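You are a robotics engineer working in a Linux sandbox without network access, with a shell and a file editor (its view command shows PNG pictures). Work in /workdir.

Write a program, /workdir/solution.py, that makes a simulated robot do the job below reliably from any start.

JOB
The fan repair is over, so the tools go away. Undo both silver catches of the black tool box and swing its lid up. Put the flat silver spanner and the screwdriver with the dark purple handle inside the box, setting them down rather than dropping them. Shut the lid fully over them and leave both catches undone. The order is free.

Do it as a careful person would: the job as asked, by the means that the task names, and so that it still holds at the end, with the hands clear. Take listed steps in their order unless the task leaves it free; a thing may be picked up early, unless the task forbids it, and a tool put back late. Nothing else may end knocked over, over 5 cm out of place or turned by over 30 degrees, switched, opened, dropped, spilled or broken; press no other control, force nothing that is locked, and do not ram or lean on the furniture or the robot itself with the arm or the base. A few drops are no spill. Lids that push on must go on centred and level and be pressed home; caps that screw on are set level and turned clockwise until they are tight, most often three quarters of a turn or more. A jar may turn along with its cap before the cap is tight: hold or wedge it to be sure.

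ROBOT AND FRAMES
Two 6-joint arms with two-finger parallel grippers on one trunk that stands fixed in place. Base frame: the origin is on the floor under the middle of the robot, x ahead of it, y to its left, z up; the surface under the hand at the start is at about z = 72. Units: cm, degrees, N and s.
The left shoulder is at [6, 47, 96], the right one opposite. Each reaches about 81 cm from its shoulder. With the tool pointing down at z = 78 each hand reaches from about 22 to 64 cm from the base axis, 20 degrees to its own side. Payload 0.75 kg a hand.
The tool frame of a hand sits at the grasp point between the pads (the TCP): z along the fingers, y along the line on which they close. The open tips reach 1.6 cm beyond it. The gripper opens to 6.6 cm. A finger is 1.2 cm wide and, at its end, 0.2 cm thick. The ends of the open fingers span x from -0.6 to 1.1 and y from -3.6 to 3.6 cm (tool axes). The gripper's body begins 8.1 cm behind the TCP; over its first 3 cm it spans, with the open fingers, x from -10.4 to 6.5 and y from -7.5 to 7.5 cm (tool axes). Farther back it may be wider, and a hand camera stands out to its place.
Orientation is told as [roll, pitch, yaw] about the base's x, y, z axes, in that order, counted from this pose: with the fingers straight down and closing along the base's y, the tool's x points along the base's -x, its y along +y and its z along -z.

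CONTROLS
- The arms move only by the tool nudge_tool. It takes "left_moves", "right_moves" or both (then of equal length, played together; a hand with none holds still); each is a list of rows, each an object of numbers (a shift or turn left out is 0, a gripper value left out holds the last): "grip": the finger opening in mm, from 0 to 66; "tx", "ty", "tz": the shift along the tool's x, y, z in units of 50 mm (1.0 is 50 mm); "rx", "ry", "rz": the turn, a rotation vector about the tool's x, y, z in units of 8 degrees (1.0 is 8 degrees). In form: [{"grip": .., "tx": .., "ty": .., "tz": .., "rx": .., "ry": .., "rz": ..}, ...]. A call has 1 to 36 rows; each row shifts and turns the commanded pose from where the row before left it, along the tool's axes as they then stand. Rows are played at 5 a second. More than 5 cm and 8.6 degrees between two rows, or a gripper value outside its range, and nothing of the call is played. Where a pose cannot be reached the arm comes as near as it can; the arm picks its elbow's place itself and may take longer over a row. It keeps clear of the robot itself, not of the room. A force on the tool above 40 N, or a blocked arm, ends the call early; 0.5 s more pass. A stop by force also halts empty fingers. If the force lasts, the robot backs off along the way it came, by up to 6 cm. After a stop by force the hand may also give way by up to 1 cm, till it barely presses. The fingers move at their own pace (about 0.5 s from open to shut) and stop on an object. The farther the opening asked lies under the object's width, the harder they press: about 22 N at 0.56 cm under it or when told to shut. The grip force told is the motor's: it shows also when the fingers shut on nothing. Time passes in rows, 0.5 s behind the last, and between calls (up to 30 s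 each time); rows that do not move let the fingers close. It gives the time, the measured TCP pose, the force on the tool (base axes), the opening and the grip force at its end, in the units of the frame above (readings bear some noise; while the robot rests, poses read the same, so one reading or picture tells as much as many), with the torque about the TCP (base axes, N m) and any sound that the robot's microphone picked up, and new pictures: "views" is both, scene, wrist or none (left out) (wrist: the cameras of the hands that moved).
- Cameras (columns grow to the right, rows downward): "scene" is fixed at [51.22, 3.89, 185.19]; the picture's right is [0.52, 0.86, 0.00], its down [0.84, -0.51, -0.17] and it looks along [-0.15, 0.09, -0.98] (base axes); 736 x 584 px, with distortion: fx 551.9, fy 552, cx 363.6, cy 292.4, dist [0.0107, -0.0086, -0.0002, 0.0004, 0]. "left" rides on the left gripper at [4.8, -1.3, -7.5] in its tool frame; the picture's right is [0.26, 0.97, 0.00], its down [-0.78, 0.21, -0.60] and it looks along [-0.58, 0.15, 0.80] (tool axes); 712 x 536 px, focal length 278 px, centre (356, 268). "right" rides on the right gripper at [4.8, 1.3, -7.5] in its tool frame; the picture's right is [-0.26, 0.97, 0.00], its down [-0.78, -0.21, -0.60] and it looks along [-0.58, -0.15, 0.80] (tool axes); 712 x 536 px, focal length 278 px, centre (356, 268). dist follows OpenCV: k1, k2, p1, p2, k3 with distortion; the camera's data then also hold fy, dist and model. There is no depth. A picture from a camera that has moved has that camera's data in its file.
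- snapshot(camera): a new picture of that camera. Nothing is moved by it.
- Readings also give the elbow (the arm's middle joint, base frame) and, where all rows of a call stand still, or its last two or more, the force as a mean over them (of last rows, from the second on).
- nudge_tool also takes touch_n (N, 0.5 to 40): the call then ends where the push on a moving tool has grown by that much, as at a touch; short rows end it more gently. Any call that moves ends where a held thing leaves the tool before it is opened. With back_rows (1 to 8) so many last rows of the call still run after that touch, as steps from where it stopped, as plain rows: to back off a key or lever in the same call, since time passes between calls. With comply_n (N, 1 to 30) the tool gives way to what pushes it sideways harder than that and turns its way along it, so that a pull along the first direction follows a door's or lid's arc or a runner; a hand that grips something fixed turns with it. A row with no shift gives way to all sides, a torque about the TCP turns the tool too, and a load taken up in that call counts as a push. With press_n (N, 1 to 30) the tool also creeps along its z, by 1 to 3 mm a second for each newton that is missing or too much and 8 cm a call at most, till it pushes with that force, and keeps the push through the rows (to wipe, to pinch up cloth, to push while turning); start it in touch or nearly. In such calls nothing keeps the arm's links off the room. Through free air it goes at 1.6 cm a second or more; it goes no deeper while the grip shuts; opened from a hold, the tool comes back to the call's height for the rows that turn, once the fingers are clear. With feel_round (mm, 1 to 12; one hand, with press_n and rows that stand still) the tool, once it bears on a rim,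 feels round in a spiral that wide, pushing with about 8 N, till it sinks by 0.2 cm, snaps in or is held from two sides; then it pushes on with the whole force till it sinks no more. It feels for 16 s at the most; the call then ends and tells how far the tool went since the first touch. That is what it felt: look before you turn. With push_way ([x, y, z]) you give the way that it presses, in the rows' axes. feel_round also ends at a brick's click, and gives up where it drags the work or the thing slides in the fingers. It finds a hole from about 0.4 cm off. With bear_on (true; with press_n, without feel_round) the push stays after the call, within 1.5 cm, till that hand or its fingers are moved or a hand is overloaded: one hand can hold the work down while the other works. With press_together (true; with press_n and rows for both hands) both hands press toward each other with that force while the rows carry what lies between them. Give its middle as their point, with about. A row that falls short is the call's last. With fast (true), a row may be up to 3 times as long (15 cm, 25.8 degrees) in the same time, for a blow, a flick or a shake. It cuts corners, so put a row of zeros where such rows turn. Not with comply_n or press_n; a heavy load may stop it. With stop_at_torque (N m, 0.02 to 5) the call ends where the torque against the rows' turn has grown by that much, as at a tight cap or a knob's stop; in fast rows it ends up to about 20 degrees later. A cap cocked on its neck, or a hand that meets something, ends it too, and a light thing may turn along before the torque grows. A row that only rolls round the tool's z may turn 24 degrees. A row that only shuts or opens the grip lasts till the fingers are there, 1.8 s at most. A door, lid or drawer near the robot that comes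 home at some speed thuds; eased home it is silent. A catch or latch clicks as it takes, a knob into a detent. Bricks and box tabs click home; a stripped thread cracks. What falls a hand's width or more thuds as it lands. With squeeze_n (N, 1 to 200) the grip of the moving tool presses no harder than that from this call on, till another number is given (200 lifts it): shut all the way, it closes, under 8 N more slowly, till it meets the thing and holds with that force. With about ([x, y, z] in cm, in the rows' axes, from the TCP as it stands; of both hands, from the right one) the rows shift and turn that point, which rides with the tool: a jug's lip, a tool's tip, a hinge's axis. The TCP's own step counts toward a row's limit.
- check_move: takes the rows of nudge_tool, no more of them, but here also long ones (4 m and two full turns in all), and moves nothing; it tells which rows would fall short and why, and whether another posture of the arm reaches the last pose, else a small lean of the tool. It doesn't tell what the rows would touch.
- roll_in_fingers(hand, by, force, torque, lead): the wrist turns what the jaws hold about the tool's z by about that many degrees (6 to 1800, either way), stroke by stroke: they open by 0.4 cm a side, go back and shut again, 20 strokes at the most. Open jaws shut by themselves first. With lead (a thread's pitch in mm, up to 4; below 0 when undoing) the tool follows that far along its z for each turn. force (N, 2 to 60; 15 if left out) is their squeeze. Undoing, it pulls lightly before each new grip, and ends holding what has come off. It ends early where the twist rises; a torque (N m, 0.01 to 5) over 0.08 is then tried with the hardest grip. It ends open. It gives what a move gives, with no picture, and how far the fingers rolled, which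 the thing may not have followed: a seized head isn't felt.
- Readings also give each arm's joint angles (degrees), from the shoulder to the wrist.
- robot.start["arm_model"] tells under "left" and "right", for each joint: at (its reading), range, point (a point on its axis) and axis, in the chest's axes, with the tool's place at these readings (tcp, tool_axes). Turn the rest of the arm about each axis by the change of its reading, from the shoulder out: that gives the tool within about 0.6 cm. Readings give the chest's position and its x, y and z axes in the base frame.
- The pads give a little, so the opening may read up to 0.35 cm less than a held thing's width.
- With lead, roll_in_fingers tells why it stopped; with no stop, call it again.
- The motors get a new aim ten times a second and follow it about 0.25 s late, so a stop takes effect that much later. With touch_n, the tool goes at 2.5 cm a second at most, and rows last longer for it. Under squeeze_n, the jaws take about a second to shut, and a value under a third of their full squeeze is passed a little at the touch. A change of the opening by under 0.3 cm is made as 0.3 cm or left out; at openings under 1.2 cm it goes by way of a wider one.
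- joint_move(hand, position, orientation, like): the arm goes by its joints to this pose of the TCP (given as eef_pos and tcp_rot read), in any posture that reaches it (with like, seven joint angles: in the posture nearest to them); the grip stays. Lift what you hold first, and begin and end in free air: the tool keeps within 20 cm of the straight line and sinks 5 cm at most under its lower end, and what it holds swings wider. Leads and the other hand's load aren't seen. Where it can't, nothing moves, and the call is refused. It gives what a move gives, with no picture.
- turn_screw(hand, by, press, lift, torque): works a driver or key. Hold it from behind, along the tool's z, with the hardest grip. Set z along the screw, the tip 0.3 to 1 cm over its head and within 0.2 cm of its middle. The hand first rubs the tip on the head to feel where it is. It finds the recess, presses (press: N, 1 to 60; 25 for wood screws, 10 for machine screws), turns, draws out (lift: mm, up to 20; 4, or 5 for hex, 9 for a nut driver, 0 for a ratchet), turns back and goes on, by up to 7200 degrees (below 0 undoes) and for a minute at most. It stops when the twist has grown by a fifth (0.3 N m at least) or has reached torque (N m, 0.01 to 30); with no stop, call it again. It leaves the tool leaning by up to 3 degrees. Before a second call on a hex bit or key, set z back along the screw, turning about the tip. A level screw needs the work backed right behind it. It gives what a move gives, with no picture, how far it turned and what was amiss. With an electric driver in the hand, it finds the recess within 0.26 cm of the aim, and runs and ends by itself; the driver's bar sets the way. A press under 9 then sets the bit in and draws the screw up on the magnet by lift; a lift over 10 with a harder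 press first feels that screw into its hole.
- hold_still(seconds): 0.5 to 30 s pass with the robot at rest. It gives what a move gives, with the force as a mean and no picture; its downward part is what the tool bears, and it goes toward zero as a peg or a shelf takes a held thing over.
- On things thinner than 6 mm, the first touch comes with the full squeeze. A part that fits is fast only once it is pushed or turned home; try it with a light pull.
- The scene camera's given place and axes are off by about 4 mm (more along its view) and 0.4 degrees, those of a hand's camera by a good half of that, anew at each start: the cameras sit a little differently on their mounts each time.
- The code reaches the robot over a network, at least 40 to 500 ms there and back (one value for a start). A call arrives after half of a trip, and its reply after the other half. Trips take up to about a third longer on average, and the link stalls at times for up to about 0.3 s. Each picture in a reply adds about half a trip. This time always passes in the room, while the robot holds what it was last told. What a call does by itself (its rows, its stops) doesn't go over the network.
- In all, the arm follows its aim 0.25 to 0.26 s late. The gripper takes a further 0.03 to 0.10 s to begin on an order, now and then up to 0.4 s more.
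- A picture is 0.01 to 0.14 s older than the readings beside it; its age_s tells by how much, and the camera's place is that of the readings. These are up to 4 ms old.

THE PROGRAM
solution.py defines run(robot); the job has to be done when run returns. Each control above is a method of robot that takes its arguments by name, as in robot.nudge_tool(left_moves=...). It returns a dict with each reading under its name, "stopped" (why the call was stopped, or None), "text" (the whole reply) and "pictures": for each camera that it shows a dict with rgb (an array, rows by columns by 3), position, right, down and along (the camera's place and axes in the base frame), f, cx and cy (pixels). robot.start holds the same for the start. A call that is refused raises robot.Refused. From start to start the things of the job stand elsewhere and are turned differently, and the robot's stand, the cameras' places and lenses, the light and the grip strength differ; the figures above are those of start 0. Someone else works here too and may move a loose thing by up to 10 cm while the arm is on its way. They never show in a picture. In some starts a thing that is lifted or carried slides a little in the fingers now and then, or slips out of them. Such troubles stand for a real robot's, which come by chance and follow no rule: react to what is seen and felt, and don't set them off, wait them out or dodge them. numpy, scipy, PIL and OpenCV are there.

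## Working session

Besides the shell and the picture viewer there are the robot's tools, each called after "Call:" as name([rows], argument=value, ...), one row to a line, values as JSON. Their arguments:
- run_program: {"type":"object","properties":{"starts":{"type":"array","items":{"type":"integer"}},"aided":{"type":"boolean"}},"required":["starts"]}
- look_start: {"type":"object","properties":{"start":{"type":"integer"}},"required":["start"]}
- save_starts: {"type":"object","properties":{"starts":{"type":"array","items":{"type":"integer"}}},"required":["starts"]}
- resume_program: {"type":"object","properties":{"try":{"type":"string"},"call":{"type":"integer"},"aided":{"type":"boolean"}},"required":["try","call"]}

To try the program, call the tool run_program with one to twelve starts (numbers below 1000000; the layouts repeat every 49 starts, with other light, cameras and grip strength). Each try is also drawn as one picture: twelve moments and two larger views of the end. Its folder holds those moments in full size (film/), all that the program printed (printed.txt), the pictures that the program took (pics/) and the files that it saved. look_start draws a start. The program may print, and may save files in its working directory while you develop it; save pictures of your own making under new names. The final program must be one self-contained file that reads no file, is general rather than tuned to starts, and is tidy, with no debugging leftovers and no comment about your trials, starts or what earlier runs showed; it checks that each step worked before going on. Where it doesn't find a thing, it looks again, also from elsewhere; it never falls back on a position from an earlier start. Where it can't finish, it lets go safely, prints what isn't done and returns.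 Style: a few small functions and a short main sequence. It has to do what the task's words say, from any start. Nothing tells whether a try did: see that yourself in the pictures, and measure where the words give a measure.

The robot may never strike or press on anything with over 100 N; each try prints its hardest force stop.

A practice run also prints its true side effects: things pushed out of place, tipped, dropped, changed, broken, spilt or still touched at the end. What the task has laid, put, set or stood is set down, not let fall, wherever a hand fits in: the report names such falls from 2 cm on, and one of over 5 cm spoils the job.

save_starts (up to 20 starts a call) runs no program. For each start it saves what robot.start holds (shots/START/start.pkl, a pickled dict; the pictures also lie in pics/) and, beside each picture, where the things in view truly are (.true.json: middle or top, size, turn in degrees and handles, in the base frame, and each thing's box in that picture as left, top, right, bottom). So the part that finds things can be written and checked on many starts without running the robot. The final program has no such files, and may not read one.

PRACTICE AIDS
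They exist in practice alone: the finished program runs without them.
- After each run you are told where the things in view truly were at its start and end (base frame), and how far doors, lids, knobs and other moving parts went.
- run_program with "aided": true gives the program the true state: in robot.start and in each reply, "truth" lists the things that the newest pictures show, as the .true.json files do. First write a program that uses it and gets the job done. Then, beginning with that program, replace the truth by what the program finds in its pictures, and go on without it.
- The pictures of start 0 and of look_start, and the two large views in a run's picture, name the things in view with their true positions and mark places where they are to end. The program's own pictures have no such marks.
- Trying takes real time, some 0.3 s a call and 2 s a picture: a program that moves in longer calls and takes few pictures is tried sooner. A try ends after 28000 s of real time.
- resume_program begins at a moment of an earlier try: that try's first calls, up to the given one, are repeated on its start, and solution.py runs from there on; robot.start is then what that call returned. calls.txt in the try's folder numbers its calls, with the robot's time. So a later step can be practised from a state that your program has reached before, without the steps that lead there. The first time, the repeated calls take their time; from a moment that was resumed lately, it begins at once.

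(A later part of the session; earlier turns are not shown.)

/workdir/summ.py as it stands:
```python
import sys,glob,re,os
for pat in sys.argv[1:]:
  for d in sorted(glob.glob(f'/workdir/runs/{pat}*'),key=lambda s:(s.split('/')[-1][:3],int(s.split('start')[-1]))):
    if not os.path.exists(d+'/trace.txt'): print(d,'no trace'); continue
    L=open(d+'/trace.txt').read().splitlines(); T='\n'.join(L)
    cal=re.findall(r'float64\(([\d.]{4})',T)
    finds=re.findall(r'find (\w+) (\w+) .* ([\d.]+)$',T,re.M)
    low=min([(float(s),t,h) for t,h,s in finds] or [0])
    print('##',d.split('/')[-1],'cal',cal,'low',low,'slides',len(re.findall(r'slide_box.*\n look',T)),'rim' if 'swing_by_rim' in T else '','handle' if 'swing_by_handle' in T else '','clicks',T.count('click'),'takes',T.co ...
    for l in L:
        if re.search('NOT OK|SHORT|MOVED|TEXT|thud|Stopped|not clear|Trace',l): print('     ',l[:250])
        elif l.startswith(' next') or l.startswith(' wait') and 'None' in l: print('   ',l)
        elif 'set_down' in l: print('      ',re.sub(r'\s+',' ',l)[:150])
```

Call:
run_program(starts=[61,58,62,64,65,69,70,73,76,78,84,55], aided=true)

```text
start 61: the program ran to its end; ended at 597 s after 184 calls; force stops 0; side effects: none; picture: runs/046_start61/film.png
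truly, at the start (base frame, cm): left tool box catch middle [58.0, -15.2, 84.3], turned to 0.0 degrees (shut 0.0, open 100.0); right tool box catch middle [55.7, 7.1, 84.3], turned to 0.0 degrees (shut 0.0, open 100.0); tool box lid middle [45.7, -5.2, 88.7], turned to -0.0 degrees (shut 0.0, open 105.0); spanner middle [25.7, 26.4, 72.4], turned -95.0 degrees; tool box middle [45.6, -5.2, 78.1], turned 96.0 degrees; cross-head screwdriver middle [27.4, 3.9, 73.5], turned 107.0 degrees
truly, at the end (base frame, cm): left tool box catch middle [59.7, -12.3, 81.4], turned to 100.0 degrees (shut 0.0, open 100.0); right tool box catch middle [54.1, 9.4, 81.4], turned to 100.0 degrees (shut 0.0, open 100.0); tool box lid middle [44.8, -4.6, 88.7], turned to -0.0 degrees (shut 0.0, open 105.0); spanner middle [44.1, 0.0, 72.8], turned 120.0 degrees; tool box middle [44.8, -4.6, 78.1], turned 104.0 degrees; cross-head screwdriver middle [41.1, 1.7, 73.7], turned 103.0 degrees
truly, parts that move: left tool box catch turns from 0 (shut) to 100 (open) degrees: 0 at the start, 0 to 100 on the way, 100 at the end; right tool box catch turns from 0 (shut) to 100 (open) degrees: 0 at the start, 0 to 100 on the way, 100 at the end; tool box lid turns from 0 (shut) to 105 (open) degrees: -0 at the start, -0 to 105 on the way, -0 at the end; rim ring clip turns from 0 (shut) to 80 (open) degrees: 80 at the start, 80 to 80 on the way, 80 at the end
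Both tools are in the box, the lid is shut and the catches are undone.

start 58: the program ran to its end; ended at 532 s after 175 calls; force stops 0; side effects: none; picture: runs/046_start58/film.png
truly, at the start (base frame, cm): left tool box catch middle [39.6, 6.2, 84.3], turned to 0.0 degrees (shut 0.0, open 100.0); right tool box catch middle [39.6, -16.2, 84.3], turned to 0.0 degrees (shut 0.0, open 100.0); tool box lid middle [50.8, -5.0, 88.7], turned to -0.0 degrees (shut 0.0, open 105.0); spanner middle [37.3, 29.7, 72.4], turned 128.0 degrees; tool box middle [50.9, -5.0, 78.1], turned -90.0 degrees; cross-head screwdriver middle [32.0, 1.0, 73.5], turned -120.0 degrees
truly, at the end (base frame, cm): left tool box catch middle [38.1, 4.9, 81.4], turned to 100.0 degrees (shut 0.0, open 100.0); right tool box catch middle [39.0, -17.5, 81.4], turned to 100.0 degrees (shut 0.0, open 100.0); tool box lid middle [51.0, -5.8, 88.7], turned to -0.0 degrees (shut 0.0, open 105.0); tool box middle [51.1, -5.8, 78.1], turned -88.0 degrees; cross-head screwdriver middle [53.7, -12.4, 73.6], turned -90.0 degrees
truly, parts that move: left tool box catch turns from 0 (shut) to 100 (open) degrees: 0 at the start, 0 to 100 on the way, 100 at the end; right tool box catch turns from 0 (shut) to 100 (open) degrees: 0 at the start, 0 to 100 on the way, 100 at the end; tool box lid turns from 0 (shut) to 105 (open) degrees: -0 at the start, -0 to 105 on the way, -0 at the end
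Both tools are in the box, the lid is shut and the catches are undone.

start 62: the program ran to its end; ended at 539 s after 157 calls; force stops 0; side effects: none; picture: runs/046_start62/film.png
truly, at the start (base frame, cm): left tool box catch middle [39.6, 6.2, 84.3], turned to 0.0 degrees (shut 0.0, open 100.0); right tool box catch middle [39.6, -16.2, 84.3], turned to 0.0 degrees (shut 0.0, open 100.0); tool box lid middle [50.8, -5.0, 88.7], turned to -0.0 degrees (shut 0.0, open 105.0); spanner middle [37.6, 35.2, 72.4], turned -24.0 degrees; tool box middle [50.9, -5.0, 78.1], turned -90.0 degrees; cross-head screwdriver middle [32.1, 12.5, 73.5], turned -114.0 degrees
truly, at the end (base frame, cm): left tool box catch middle [38.1, 4.9, 81.4], turned to 100.0 degrees (shut 0.0, open 100.0); right tool box catch middle [39.0, -17.5, 81.4], turned to 100.0 degrees (shut 0.0, open 100.0); tool box lid middle [51.0, -5.8, 88.7], turned to -0.0 degrees (shut 0.0, open 105.0); spanner middle [51.0, -5.5, 72.8], turned 154.0 degrees; tool box middle [51.0, -5.8, 78.1], turned -88.0 degrees; cross-head screwdriver middle [53.7, -12.6, 73.7], turned -89.0 degrees
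truly, parts that move: left tool box catch turns from 0 (shut) to 100 (open) degrees: 0 at the start, 0 to 100 on the way, 100 at the end; right tool box catch turns from 0 (shut) to 100 (open) degrees: 0 at the start, 0 to 100 on the way, 100 at the end; tool box lid turns from 0 (shut) to 105 (open) degrees: -0 at the start, -0 to 105 on the way, -0 at the end; rim ring clip turns from 0 (shut) to 80 (open) degrees: 80 at the start, 80 to 80 on the way, 80 at the end
Both tools are in the box, the lid is shut and the catches are undone.

start 64: the program ran to its end; ended at 433 s after 135 calls; force stops 0; side effects: none; picture: runs/046_start64/film.png
truly, at the start (base frame, cm): left tool box catch middle [36.9, 1.0, 84.3], turned to 0.0 degrees (shut 0.0, open 100.0); right tool box catch middle [36.7, -21.4, 84.3], turned to 0.0 degrees (shut 0.0, open 100.0); tool box lid middle [48.0, -10.3, 88.7], turned to -0.0 degrees (shut 0.0, open 105.0); spanner middle [30.7, 24.9, 72.4], turned 130.0 degrees; tool box middle [48.1, -10.3, 78.1], turned -91.0 degrees; cross-head screwdriver middle [28.1, -15.6, 73.5], turned -119.0 degrees
truly, at the end (base frame, cm): left tool box catch middle [35.0, 0.7, 81.4], turned to 100.0 degrees (shut 0.0, open 100.0); right tool box catch middle [35.2, -21.7, 81.4], turned to 100.0 degrees (shut 0.0, open 100.0); tool box lid middle [47.5, -10.4, 88.7], turned to -0.0 degrees (shut 0.0, open 105.0); spanner middle [48.2, -8.3, 72.8], turned -30.0 degrees; tool box middle [47.6, -10.4, 78.1], turned -90.0 degrees
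truly, parts that move: left tool box catch turns from 0 (shut) to 100 (open) degrees: 0 at the start, 0 to 100 on the way, 100 at the end; right tool box catch turns from 0 (shut) to 100 (open) degrees: 0 at the start, 0 to 100 on the way, 100 at the end; tool box lid turns from 0 (shut) to 105 (open) degrees: -0 at the start, -0 to 105 on the way, -0 at the end; right table drawer slides from 0 (shut) to 300 (open) mm: 0 at the start, 0 to 0 on the way, 0 at the end
Both tools are in the box, the lid is shut and the catches are undone.

start 65: the program ran to its end; ended at 543 s after 175 calls; force stops 0; side effects: none; picture: runs/046_start65/film.png
truly, at the start (base frame, cm): left tool box catch middle [60.7, -10.9, 84.3], turned to 0.0 degrees (shut 0.0, open 100.0); right tool box catch middle [56.5, 11.1, 84.3], turned to 0.0 degrees (shut 0.0, open 100.0); tool box lid middle [47.6, -2.0, 88.7], turned to -0.0 degrees (shut 0.0, open 105.0); spanner middle [28.7, 36.6, 72.4], turned -128.0 degrees; tool box middle [47.5, -2.0, 78.1], turned 101.0 degrees; cross-head screwdriver middle [28.1, 12.4, 73.5], turned 84.0 degrees
truly, at the end (base frame, cm): left tool box catch middle [62.1, -8.8, 81.4], turned to 100.0 degrees (shut 0.0, open 100.0); right tool box catch middle [55.8, 12.7, 81.4], turned to 100.0 degrees (shut 0.0, open 100.0); tool box lid middle [47.0, -1.6, 88.7], turned to -0.0 degrees (shut 0.0, open 105.0); spanner middle [46.9, -3.3, 72.8], turned 3.0 degrees; tool box middle [47.0, -1.6, 78.1], turned 107.0 degrees; cross-head screwdriver middle [44.9, -4.9, 74.2], turned -102.0 degrees
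truly, parts that move: left tool box catch turns from 0 (shut) to 100 (open) degrees: 0 at the start, 0 to 100 on the way, 100 at the end; right tool box catch turns from 0 (shut) to 100 (open) degrees: 0 at the start, 0 to 100 on the way, 100 at the end; tool box lid turns from 0 (shut) to 105 (open) degrees: -0 at the start, -0 to 105 on the way, -0 at the end; right table drawer slides from 0 (shut) to 300 (open) mm: 0 at the start, 0 to 0 on the way, 0 at the end
Both tools are in the box, the lid is shut and the catches are undone.

start 69: the program ran to its end; ended at 649 s after 197 calls; force stops 0; side effects: none; picture: runs/046_start69/film.png
truly, at the start (base frame, cm): left tool box catch middle [40.0, -42.2, 84.3], turned to 0.0 degrees (shut 0.0, open 100.0); right tool box catch middle [58.2, -29.1, 84.3], turned to 0.0 degrees (shut 0.0, open 100.0); tool box lid middle [42.6, -26.5, 88.7], turned to -0.0 degrees (shut 0.0, open 105.0); spanner middle [63.1, 18.9, 72.4], turned -83.0 degrees; tool box middle [42.6, -26.5, 78.1], turned 36.0 degrees; cross-head screwdriver middle [30.4, -5.6, 73.5], turned -146.0 degrees
truly, at the end (base frame, cm): left tool box catch middle [40.4, -43.3, 81.4], turned to 100.0 degrees (shut 0.0, open 100.0); right tool box catch middle [58.6, -30.2, 81.4], turned to 100.0 degrees (shut 0.0, open 100.0); tool box lid middle [42.2, -26.7, 88.7], turned to -0.0 degrees (shut 0.0, open 105.0); spanner middle [40.9, -27.7, 72.8], turned 96.0 degrees; tool box middle [42.2, -26.6, 78.1], turned 36.0 degrees; cross-head screwdriver middle [45.2, -22.7, 74.1], turned 19.0 degrees
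truly, parts that move: left tool box catch turns from 0 (shut) to 100 (open) degrees: 0 at the start, 0 to 100 on the way, 100 at the end; right tool box catch turns from 0 (shut) to 100 (open) degrees: 0 at the start, 0 to 100 on the way, 100 at the end; tool box lid turns from 0 (shut) to 105 (open) degrees: -0 at the start, -0 to 105 on the way, -0 at the end; rim ring clip turns from 0 (shut) to 80 (open) degrees: 80 at the start, 80 to 80 on the way, 80 at the end
Both tools are in the box, the lid is shut and the catches are undone.

start 70: the program ran to its end; ended at 536 s after 162 calls; force stops 0; side effects: none; picture: runs/046_start70/film.png
truly, at the start (base frame, cm): left tool box catch middle [44.6, 11.2, 84.3], turned to 0.0 degrees (shut 0.0, open 100.0); right tool box catch middle [44.6, -11.2, 84.3], turned to 0.0 degrees (shut 0.0, open 100.0); tool box lid middle [55.8, 0.0, 88.7], turned to -0.0 degrees (shut 0.0, open 105.0); spanner middle [38.6, 36.3, 72.4], turned -8.0 degrees; tool box middle [55.9, 0.0, 78.1], turned -90.0 degrees; cross-head screwdriver middle [29.3, 17.4, 73.5], turned -92.0 degrees
truly, at the end (base frame, cm): left tool box catch middle [43.2, 10.4, 81.4], turned to 100.0 degrees (shut 0.0, open 100.0); right tool box catch middle [43.6, -11.9, 81.4], turned to 100.0 degrees (shut 0.0, open 100.0); tool box lid middle [55.9, -0.5, 88.7], turned to -0.0 degrees (shut 0.0, open 105.0); spanner middle [56.7, -9.5, 72.8], turned -73.0 degrees; tool box middle [55.9, -0.5, 78.1], turned -89.0 degrees; cross-head screwdriver middle [56.3, -6.6, 74.2], turned 102.0 degrees
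truly, parts that move: left tool box catch turns from 0 (shut) to 100 (open) degrees: 0 at the start, 0 to 100 on the way, 100 at the end; right tool box catch turns from 0 (shut) to 100 (open) degrees: 0 at the start, 0 to 100 on the way, 100 at the end; tool box lid turns from 0 (shut) to 105 (open) degrees: -0 at the start, -0 to 105 on the way, -0 at the end; right table drawer slides from 0 (shut) to 300 (open) mm: 0 at the start, 0 to 0 on the way, 0 at the end
Both tools are in the box, the lid is shut and the catches are undone.

start 73: the program ran to its end; ended at 629 s after 191 calls; force stops 0; side effects: none; picture: runs/046_start73/film.png
truly, at the start (base frame, cm): left tool box catch middle [56.0, -15.7, 84.3], turned to 0.0 degrees (shut 0.0, open 100.0); right tool box catch middle [56.0, 6.7, 84.3], turned to 0.0 degrees (shut 0.0, open 100.0); tool box lid middle [44.8, -4.5, 88.7], turned to -0.0 degrees (shut 0.0, open 105.0); spanner middle [36.5, 30.4, 72.4], turned -79.0 degrees; tool box middle [44.7, -4.5, 78.1], turned 90.0 degrees; cross-head screwdriver middle [21.6, -7.4, 73.5], turned -93.0 degrees
truly, at the end (base frame, cm): left tool box catch middle [57.8, -17.0, 81.4], turned to 100.0 degrees (shut 0.0, open 100.0); right tool box catch middle [59.3, 5.4, 81.4], turned to 100.0 degrees (shut 0.0, open 100.0); tool box lid middle [46.1, -5.0, 88.7], turned to -0.0 degrees (shut 0.0, open 105.0); spanner middle [45.3, 4.4, 72.8], turned 86.0 degrees; tool box middle [46.1, -5.0, 78.1], turned 86.0 degrees; cross-head screwdriver middle [44.1, -1.4, 74.4], turned -107.0 degrees
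truly, parts that move: left tool box catch turns from 0 (shut) to 100 (open) degrees: 0 at the start, 0 to 100 on the way, 100 at the end; right tool box catch turns from 0 (shut) to 100 (open) degrees: 0 at the start, 0 to 100 on the way, 100 at the end; tool box lid turns from 0 (shut) to 105 (open) degrees: -0 at the start, -0 to 105 on the way, -0 at the end; rim ring clip turns from 0 (shut) to 80 (open) degrees: 80 at the start, 80 to 80 on the way, 80 at the end
Both tools are in the box, the lid is shut and the catches are undone.

start 76: the program ran to its end; ended at 440 s after 124 calls; force stops 0; side effects: none; picture: runs/046_start76/film.png
truly, at the start (base frame, cm): left tool box catch middle [36.4, 2.3, 84.3], turned to 0.0 degrees (shut 0.0, open 100.0); right tool box catch middle [35.2, -20.1, 84.3], turned to 0.0 degrees (shut 0.0, open 100.0); tool box lid middle [47.0, -9.5, 88.7], turned to -0.0 degrees (shut 0.0, open 105.0); spanner middle [36.4, 22.5, 72.4], turned 0.0 degrees; tool box middle [47.1, -9.5, 78.1], turned -93.0 degrees; cross-head screwdriver middle [25.4, -2.1, 73.5], turned -97.0 degrees
truly, at the end (base frame, cm): left tool box catch middle [34.9, 2.2, 81.4], turned to 100.0 degrees (shut 0.0, open 100.0); right tool box catch middle [33.8, -20.2, 81.4], turned to 100.0 degrees (shut 0.0, open 100.0); tool box lid middle [46.7, -9.6, 88.7], turned to -0.0 degrees (shut 0.0, open 105.0); spanner middle [46.7, -8.3, 72.8], turned -32.0 degrees; tool box middle [46.8, -9.6, 78.1], turned -93.0 degrees
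truly, parts that move: left tool box catch turns from 0 (shut) to 100 (open) degrees: 0 at the start, 0 to 100 on the way, 100 at the end; right tool box catch turns from 0 (shut) to 100 (open) degrees: 0 at the start, 0 to 100 on the way, 100 at the end; tool box lid turns from 0 (shut) to 105 (open) degrees: -0 at the start, -0 to 105 on the way, -0 at the end; right table drawer slides from 0 (shut) to 300 (open) mm: 0 at the start, 0 to 0 on the way, 0 at the end
Both tools are in the box, the lid is shut and the catches are undone.

start 78: the program ran to its end; ended at 620 s after 187 calls; force stops 0; side effects: none; picture: runs/046_start78/film.png
truly, at the start (base frame, cm): left tool box catch middle [56.3, -8.5, 84.3], turned to 0.0 degrees (shut 0.0, open 100.0); right tool box catch middle [59.8, 13.6, 84.3], turned to 0.0 degrees (shut 0.0, open 100.0); tool box lid middle [47.0, 4.3, 88.7], turned to -0.0 degrees (shut 0.0, open 105.0); spanner middle [43.5, 42.4, 72.4], turned 103.0 degrees; tool box middle [46.9, 4.3, 78.1], turned 81.0 degrees; cross-head screwdriver middle [25.0, 17.6, 73.5], turned 86.0 degrees
truly, at the end (base frame, cm): left tool box catch middle [58.4, -7.4, 81.4], turned to 100.0 degrees (shut 0.0, open 100.0); right tool box catch middle [59.8, 14.9, 81.4], turned to 100.0 degrees (shut 0.0, open 100.0); tool box lid middle [46.7, 4.5, 88.7], turned to -0.0 degrees (shut 0.0, open 105.0); spanner middle [46.2, 13.0, 72.8], turned -92.0 degrees; tool box middle [46.6, 4.5, 78.1], turned 86.0 degrees; cross-head screwdriver middle [45.8, 10.2, 74.1], turned -94.0 degrees
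truly, parts that move: left tool box catch turns from 0 (shut) to 100 (open) degrees: 0 at the start, 0 to 100 on the way, 100 at the end; right tool box catch turns from 0 (shut) to 100 (open) degrees: 0 at the start, 0 to 100 on the way, 100 at the end; tool box lid turns from 0 (shut) to 105 (open) degrees: -0 at the start, -0 to 105 on the way, -0 at the end; right table drawer slides from 0 (shut) to 300 (open) mm: 0 at the start, 0 to 0 on the way, 0 at the end; rim ring clip turns from 0 (shut) to 80 (open) degrees: 80 at the start, 80 to 80 on the way, 80 at the end
Both tools are in the box, the lid is shut and the catches are undone.

start 84: the program ran to its end; ended at 628 s after 191 calls; force stops 0; side effects: none; picture: runs/046_start84/film.png
truly, at the start (base frame, cm): left tool box catch middle [40.7, -3.1, 84.3], turned to 0.0 degrees (shut 0.0, open 100.0); right tool box catch middle [40.5, -25.5, 84.3], turned to 0.0 degrees (shut 0.0, open 100.0); tool box lid middle [51.8, -14.4, 88.7], turned to -0.0 degrees (shut 0.0, open 105.0); spanner middle [33.4, 27.1, 72.4], turned 45.0 degrees; tool box middle [51.9, -14.4, 78.1], turned -91.0 degrees; cross-head screwdriver middle [36.9, -8.1, 73.5], turned -89.0 degrees
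truly, at the end (base frame, cm): left tool box catch middle [39.0, -3.3, 81.4], turned to 100.0 degrees (shut 0.0, open 100.0); right tool box catch middle [39.0, -25.7, 81.4], turned to 100.0 degrees (shut 0.0, open 100.0); tool box lid middle [51.4, -14.6, 88.7], turned to -0.0 degrees (shut 0.0, open 105.0); spanner middle [52.2, -12.7, 72.8], turned -29.0 degrees; tool box middle [51.5, -14.6, 78.1], turned -90.0 degrees; cross-head screwdriver middle [54.1, -20.8, 73.6], turned -90.0 degrees
truly, parts that move: left tool box catch turns from 0 (shut) to 100 (open) degrees: 0 at the start, 0 to 100 on the way, 100 at the end; right tool box catch turns from 0 (shut) to 100 (open) degrees: 0 at the start, 0 to 100 on the way, 100 at the end; tool box lid turns from 0 (shut) to 105 (open) degrees: -0 at the start, -0 to 105 on the way, -0 at the end; right table drawer slides from 0 (shut) to 300 (open) mm: 0 at the start, 0 to 0 on the way, 0 at the end
Both tools are in the box, the lid is shut and the catches are undone.

start 55: the program ran to its end; ended at 376 s after 104 calls; force stops 0; side effects: none; picture: runs/046_start55/film.png
truly, at the start (base frame, cm): left tool box catch middle [58.8, -18.1, 84.3], turned to 0.0 degrees (shut 0.0, open 100.0); right tool box catch middle [57.1, 4.2, 84.3], turned to 0.0 degrees (shut 0.0, open 100.0); tool box lid middle [46.8, -7.8, 88.7], turned to -0.0 degrees (shut 0.0, open 105.0); spanner middle [28.7, 28.6, 72.4], turned 39.0 degrees; tool box middle [46.7, -7.8, 78.1], turned 94.0 degrees; cross-head screwdriver middle [25.4, 2.3, 73.5], turned -85.0 degrees
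truly, at the end (base frame, cm): left tool box catch middle [55.5, -20.3, 84.3], turned to 0.0 degrees (shut 0.0, open 100.0); right tool box catch middle [58.7, 1.8, 84.3], turned to 0.0 degrees (shut 0.0, open 100.0); tool box lid middle [46.0, -7.7, 88.7], turned to -0.0 degrees (shut 0.0, open 105.0); spanner middle [28.7, 28.6, 72.4], turned 39.0 degrees; tool box middle [45.9, -7.6, 78.1], turned 82.0 degrees; cross-head screwdriver middle [46.1, 24.6, 73.3], turned -141.0 degrees
truly, parts that move: left tool box catch turns from 0 (shut) to 100 (open) degrees: 0 at the start, 0 to 0 on the way, 0 at the end; right tool box catch turns from 0 (shut) to 100 (open) degrees: 0 at the start, 0 to 0 on the way, 0 at the end; tool box lid turns from 0 (shut) to 105 (open) degrees: -0 at the start, -0 to -0 on the way, -0 at the end; right table drawer slides from 0 (shut) to 300 (open) mm: 0 at the start, 0 to 0 on the way, 0 at the end; rim ring clip turns from 0 (shut) to 80 (open) degrees: 80 at the start, 80 to 80 on the way, 80 at the end
Stopped: a catch did not come undone. Not done: undo the catches, open the lid, put the tools in, shut the lid.
```

```bash
cd /workdir; cut -c1-200 runs/046_start55/trace.txt | tail -32; python summ.py 046 | cut -c1-200 | grep -v "set_down\|next"; grep -h "slide_box\|^ look" runs/046_start{61,65,73,78}/trace.txt | cut -c1-170
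```

```text
== find the tools [46.9  -7.76  4.53]
 find spa None [29.3 28.5 39. ] 0.87
 wait spa l [ 20 180] 0 -> [47.2  1.3 72.4] 124 0 17s
 find scr None [ 25.8   2.5 273. ] 0.63
 next scr l [10  0] -5 -> [46. 24. 72.] -140 0 19s
 find scr l [ 25.6   2.2 276. ] 1.41
   come_down l 174.4 err [ 0.2 -0.1  0.2] gap 4.39 ner [28.7, 28.6, 72.4] 39.0 t1 ver [25.4, 2.3, 73.5] -85.0 t0  
   take_up l 175.8 err [ 0.1 -0.1  0. ] gap 4.39 ner [28.7, 28.6, 72.4] 39.0 t1 ver [25.4, 2.3, 73.5] -85.0 t0  
   take_up l 177.1 err [0. 0. 0.] gap 2.5 ner [28.7, 28.6, 72.4] 39.0 t1 ver [25.4, 2.5, 73.4] -85.0 t2  
   come_down l 194.9 err [ 0.3 -0.2  0.4] gap 2.48 ner [28.7, 28.6, 72.4] 39.0 t1 ver [46.4, 24.0, 73.4] -141.0 t6  
   set_down l 197.0 err [ 0.1  0.  -0.1] gap 4.39 ner [28.7, 28.6, 72.4] 39.0 t1 ver [46.1, 24.6, 73.3] -141.0 t30  
 find scr l [ 46.3  24.9 219. ] 1.28
 find scr None [ 46.7  24.5 219. ] 0.53
 wait scr l [-10   0] 0 -> [46.5 -3.3 72.4] -115 20 4s
saved s2 t 208.1
== clear the tools out of the way [46.9  -7.76  4.58]
   slide_box r 230.4 err [-0.1 -0.  -0. ] gap 6.61 l 0.0 r 0.0 lid -0.0 box [45.8, -7.7, 78.1] 82.0 t0  
   slide_box r 234.8 err [ 0.1 -0.   0. ] gap 6.61 l 0.0 r 0.0 lid -0.0 box [45.8, -7.7, 78.1] 82.0 t0  
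 look [46.01 -7.68 -7.81] 0 [0.87, 0.32]
   slide_box r 256.5 err [-0.1 -0.1 -0.1] gap 6.61 l 0.0 r 0.0 lid -0.0 box [45.8, -7.7, 78.1] 82.0 t0  
   slide_box r 259.7 err [0.  0.1 0.2] gap 6.61 l 0.0 r 0.0 lid -0.0 box [45.8, -7.7, 78.1] 82.0 t0  
   slide_box r 281.4 err [ 0.2 -0.2 -0.1] gap 6.61 l 0.0 r 0.0 lid -0.0 box [45.9, -7.7, 78.1] 82.0 t0  
   slide_box r 284.5 err [ 0.3 -0.1  0.1] gap 6.61 l 0.0 r 0.0 lid -0.0 box [45.9, -7.7, 78.1] 82.0 t0  
   slide_box r 306.1 err [-0.   0.  -0.1] gap 6.61 l 0.0 r 0.0 lid -0.0 box [45.9, -7.6, 78.1] 82.0 t0  
   slide_box r 309.3 err [ 0.1 -0.1 -0.2] gap 6.61 l 0.0 r 0.0 lid -0.0 box [45.9, -7.6, 78.1] 82.0 t0  
   slide_box r 332.5 err [-0.  -0.1 -0.2] gap 6.61 l 0.0 r 0.0 lid -0.0 box [45.9, -7.6, 78.1] 82.0 t0  
   slide_box r 335.8 err [ 0.1 -0.   0. ] gap 6.61 l 0.0 r 0.0 lid -0.0 box [45.9, -7.6, 78.1] 82.0 t0  
   slide_box r 360.5 err [-0.  -0.2 -0. ] gap 6.61 l 0.0 r 0.0 lid -0.0 box [45.9, -7.6, 78.1] 82.0 t0  
   slide_box r 363.7 err [ 0.1 -0.   0.2] gap 6.61 l 0.0 r 0.0 lid -0.0 box [45.9, -7.6, 78.1] 82.0 t0  
Stopped: a catch did not come undone. Not done: undo the catches, open the lid, put the tools in, shut the lid.
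   let_go l 371.5 err [-0.3 -0.   0.5] gap 6.59 l 0.0 r 0.0 lid -0.0 box [45.9, -7.6, 78.1] 82.0 t0  
   let_go r 374.3 err [-0.1 -0.  -0.1] gap 6.61 l 0.0 r 0.0 lid -0.0 box [45.9, -7.6, 78.1] 82.0 t0  
## 046_start55 cal ['0.59'] low (0.53, 'scr', 'None') slides 1   clicks 0 takes 2 sets 1
      Stopped: a catch did not come undone. Not done: undo the catches, open the lid, put the tools in, shut the lid.
## 046_start58 cal ['0.62'] low (0.49, 'scr', 'None') slides 0 rim  clicks 2 takes 10 sets 5
## 046_start61 cal ['0.53'] low (0.54, 'scr', 'None') slides 4  handle clicks 2 takes 6 sets 3
## 046_start62 cal ['0.45'] low (0.57, 'scr', 'None') slides 0 rim  clicks 2 takes 8 sets 4
## 046_start64 cal ['0.45'] low (0.75, 'spa', 'r') slides 0 rim  clicks 2 takes 6 sets 3
## 046_start65 cal ['0.49'] low (0.48, 'scr', 'None') slides 2  handle clicks 2 takes 6 sets 3
## 046_start69 cal ['0.54'] low (0.36, 'spa', 'l') slides 0  handle clicks 2 takes 12 sets 5
## 046_start70 cal ['0.68'] low (0.59, 'scr', 'None') slides 0 rim  clicks 2 takes 10 sets 4
## 046_start73 cal ['0.72'] low (0.49, 'scr', 'None') slides 5  handle clicks 2 takes 6 sets 3
     wait scr None 8s
     wait scr None 7s
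      MOVED tool box [44.2 -4.2 78.1] [48.7 -3.7 78.1] slide_box 308.7
      MOVED cross-head screwdriver [45.9 -0.7 74.4] [44.1 -1.4 74.4] slide_box 618.8
      MOVED pliers [51.6  4.1 73.2] [50.2  2.7 73.2] slide_box 618.8
      MOVED masking tape [ 48.6 -15.1  73.6] [ 45.3 -16.   73.6] slide_box 618.8
## 046_start76 cal ['0.47'] low (0.45, 'scr', 'None') slides 0 rim  clicks 2 takes 6 sets 3
## 046_start78 cal ['0.45'] low (0.52, 'scr', 'None') slides 4  handle clicks 2 takes 6 sets 3
## 046_start84 cal ['0.52'] low (0.54, 'spa', 'l') slides 0 rim  clicks 2 takes 12 sets 5
   slide_box r 205.3 err [-0.   0.   0.2] gap 6.59 l 0.0 r 0.0 lid -0.0 box [44.8, -5.0, 78.1] 80.0 t0  
   slide_box r 209.9 err [ 0.3 -0.1  0.1] gap 6.59 l 0.0 r 0.0 lid -0.0 box [44.8, -5.0, 78.1] 80.0 t0  
 look [45.04 -4.64 -9.71] 0 [0.89, 0.28]
   slide_box l 258.5 err [-0.2 -0.2  0.6] gap 6.59 l 100.0 r 0.0 lid -0.0 box [44.6, -5.1, 78.1] 89.0 t0  
   slide_box l 265.3 err [-0.3  0.   0. ] gap 6.59 l 100.0 r 0.0 lid -0.0 box [44.6, -5.2, 78.1] 106.0 t0  
 look [44.71 -4.91 16.29] 0 [0.85, 0.26]
   slide_box l 287.7 err [-0.2 -0.   0. ] gap 6.59 l 100.0 r 0.0 lid -0.0 box [44.7, -5.3, 78.1] 109.0 t0  
   slide_box l 291.3 err [-0.1  0.1  0. ] gap 6.59 l 100.0 r 0.0 lid -0.0 box [44.7, -5.3, 78.1] 109.0 t0  
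 look [44.82 -4.91 19.5 ] 0 [0.83, 0.24]
   slide_box r 339.4 err [-0.2  0.1  0.2] gap 6.59 l 100.0 r 100.0 lid -0.0 box [45.0, -5.0, 78.1] 104.0 t0  
   slide_box r 343.0 err [-0.2  0.   0.2] gap 6.59 l 100.0 r 100.0 lid -0.0 box [45.0, -5.0, 78.1] 104.0 t0  
 look [45.19 -4.64 14.33] 0 [0.91, 0.24]
 look [44.65 -4.54 15.13] 105 [0.65, 0.68]
 look [45.21 -4.36 14.14] 105 [0.66, 0.66]
 look [44.89 -4.51 14.69] 105 [0.65, 0.64]
 look [45.34 -4.37 13.83] 105 [0.63, 0.68]
 look [44.89 -4.5  14.78] 105 [0.64, 0.65]
 look [45.48 -4.43 13.61] 105 [0.65, 0.68]
 look [44.64 -4.58 15.14] 105 [0.66, 0.67]
 look [44.92 -4.25 14.77] 0 [0.89, 0.25]
   slide_box r 201.7 err [-0.1  0.1  0.1] gap 6.6 l 0.0 r 0.0 lid -0.0 box [47.0, -1.7, 78.1] 84.0 t0  
   slide_box r 207.7 err [-0.  -0.2 -0.4] gap 6.6 l 0.0 r 0.0 lid -0.0 box [46.9, -1.8, 78.1] 75.0 t0  
 look [ 47.12  -1.56 -15.27] 0 [0.64, 0.25]
   slide_box r 230.0 err [-0.1 -0.  -0. ] gap 6.6 l 0.0 r 0.0 lid -0.0 box [46.8, -1.8, 78.1] 74.0 t0  
   slide_box r 233.3 err [-0.2 -0.2 -0. ] gap 6.6 l 0.0 r 0.0 lid -0.0 box [46.8, -1.8, 78.1] 74.0 t0  
   slide_box l 283.4 err [ 0.  -0.1 -0.2] gap 6.6 l 100.0 r 0.0 lid -0.0 box [46.8, -2.0, 78.1] 85.0 t0  
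   slide_box l 290.9 err [ 0.1  0.1 -0.2] gap 6.6 l 100.0 r 0.0 lid -0.0 box [46.8, -2.0, 78.1] 109.0 t0  
   slide_box l 292.1 err [ 0.   0.  -0.4] gap 6.6 l 100.0 r 0.0 lid -0.0 box [46.8, -2.0, 78.1] 109.0 t0  
 look [46.9  -1.94 18.65] 0 [0.73, 0.29]
 look [47.75 -1.88 16.64] 0 [0.77, 0.25]
 look [47.41 -2.06 16.96] 105 [0.75, 0.74]
 look [47.07 -1.51 16.46] 0 [0.8, 0.27]
   slide_box r 153.7 err [-0.2 -0.1  0. ] gap 6.6 l 0.0 r 0.0 lid -0.0 box [43.4, -4.2, 78.1] 83.0 t0  
   slide_box r 157.3 err [-0.1 -0.1 -0. ] gap 6.6 l 0.0 r 0.0 lid -0.0 box [43.4, -4.2, 78.1] 83.0 t0  
 look [42.81 -4.08 -6.64] 0 [0.81, 0.32]
   slide_box l 205.9 err [-0.3  0.  -0.4] gap 6.6 l 100.0 r 0.0 lid -0.0 box [43.3, -4.5, 78.1] 94.0 t0  
   slide_box l 212.5 err [-0.2  0.1 -0.9] gap 6.6 l 100.0 r 0.0 lid -0.0 box [43.8, -4.5, 78.1] 108.0 t0  
 look [43.19 -4.33 18.4 ] 0 [0.89, 0.3]
   slide_box r 262.8 err [-0.4  0.1  0.1] gap 6.5 l 100.0 r 100.0 lid -0.0 box [44.2, -4.2, 78.1] 98.0 t0  
   slide_box r 267.0 err [ 0.  -0.   0.2] gap 6.47 l 100.0 r 100.0 lid -0.0 box [44.2, -4.2, 78.1] 98.0 t0  
 look [43.55 -4.11  7.86] 0 [0.84, 0.32]
MOVED tool box [44.2 -4.2 78.1] [48.7 -3.7 78.1] slide_box 308.7
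   slide_box r 308.7 err [-0.5  0.  -0.2] gap 6.53 l 100.0 r 100.0 lid -0.0 box [48.7, -3.7, 78.1] 92.0 t0  
   slide_box r 312.9 err [ 0.  -0.6 -0. ] gap 6.47 l 100.0 r 100.0 lid -0.0 box [48.7, -3.7, 78.1] 92.0 t0  
 look [48.08 -3.55  2.35] 0 [0.77, 0.28]
 look [47.57 -3.82  1.71] 105 [0.64, 0.76]
MOVED cross-head screwdriver [45.9 -0.7 74.4] [44.1 -1.4 74.4] slide_box 618.8
MOVED pliers [51.6  4.1 73.2] [50.2  2.7 73.2] slide_box 618.8
MOVED masking tape [ 48.6 -15.1  73.6] [ 45.3 -16.   73.6] slide_box 618.8
   slide_box r 618.8 err [ 0.5 -0.6  0. ] gap 6.6 l 100.0 r 100.0 lid -0.0 box [46.1, -5.0, 78.1] 86.0 t0  
   slide_box r 622.6 err [-0.1 -0.3 -0.6] gap 6.6 l 100.0 r 100.0 lid -0.0 box [46.1, -5.0, 78.1] 86.0 t0  
 look [45.44 -4.81 -3.78] 0 [0.81, 0.33]
   slide_box r 217.2 err [-0.3  0.2  0. ] gap 6.6 l 0.0 r 0.0 lid -0.0 box [45.8, 4.5, 78.1] 68.0 t0  
   slide_box r 222.5 err [-0.2  0.  -0.4] gap 6.6 l 0.0 r 0.0 lid -0.0 box [45.8, 4.5, 78.1] 68.0 t0  
 look [ 45.25   4.3  -22.4 ] 0 [0.89, 0.36]
   slide_box l 275.1 err [-0.1 -0.2 -0.2] gap 6.6 l 100.0 r 0.0 lid -0.0 box [45.9, 4.0, 78.1] 85.0 t0  
   slide_box l 282.2 err [-0.1 -0.  -0.7] gap 6.58 l 100.0 r 0.0 lid -0.0 box [46.2, 4.1, 78.1] 104.0 t0  
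 look [45.75  3.86 14.03] 0 [0.91, 0.36]
   slide_box r 338.4 err [-0.4  0.4  1.4] gap 6.36 l 100.0 r 100.0 lid -0.0 box [46.6, 4.4, 78.1] 104.0 t0  
   slide_box r 344.4 err [ 0.  -0.   0.4] gap 6.36 l 100.0 r 100.0 lid -0.0 box [46.6, 4.4, 78.1] 104.0 t0  
 look [46.1   4.19 13.4 ] 0 [0.89, 0.37]
   slide_box r 368.1 err [-0.3  0.3 -0.2] gap 6.49 l 100.0 r 100.0 lid -0.0 box [46.5, 4.6, 78.1] 91.0 t0  
   slide_box r 374.2 err [-0.1  0.1 -0.1] gap 6.36 l 100.0 r 100.0 lid -0.0 box [46.6, 4.6, 78.1] 87.0 t0  
 look [46.09  4.37 -3.3 ] 0 [0.85, 0.32]
 look [45.71  4.43 -3.63] 105 [0.73, 0.77]
 look [45.95  4.27 -4.33] 105 [0.72, 0.78]
```

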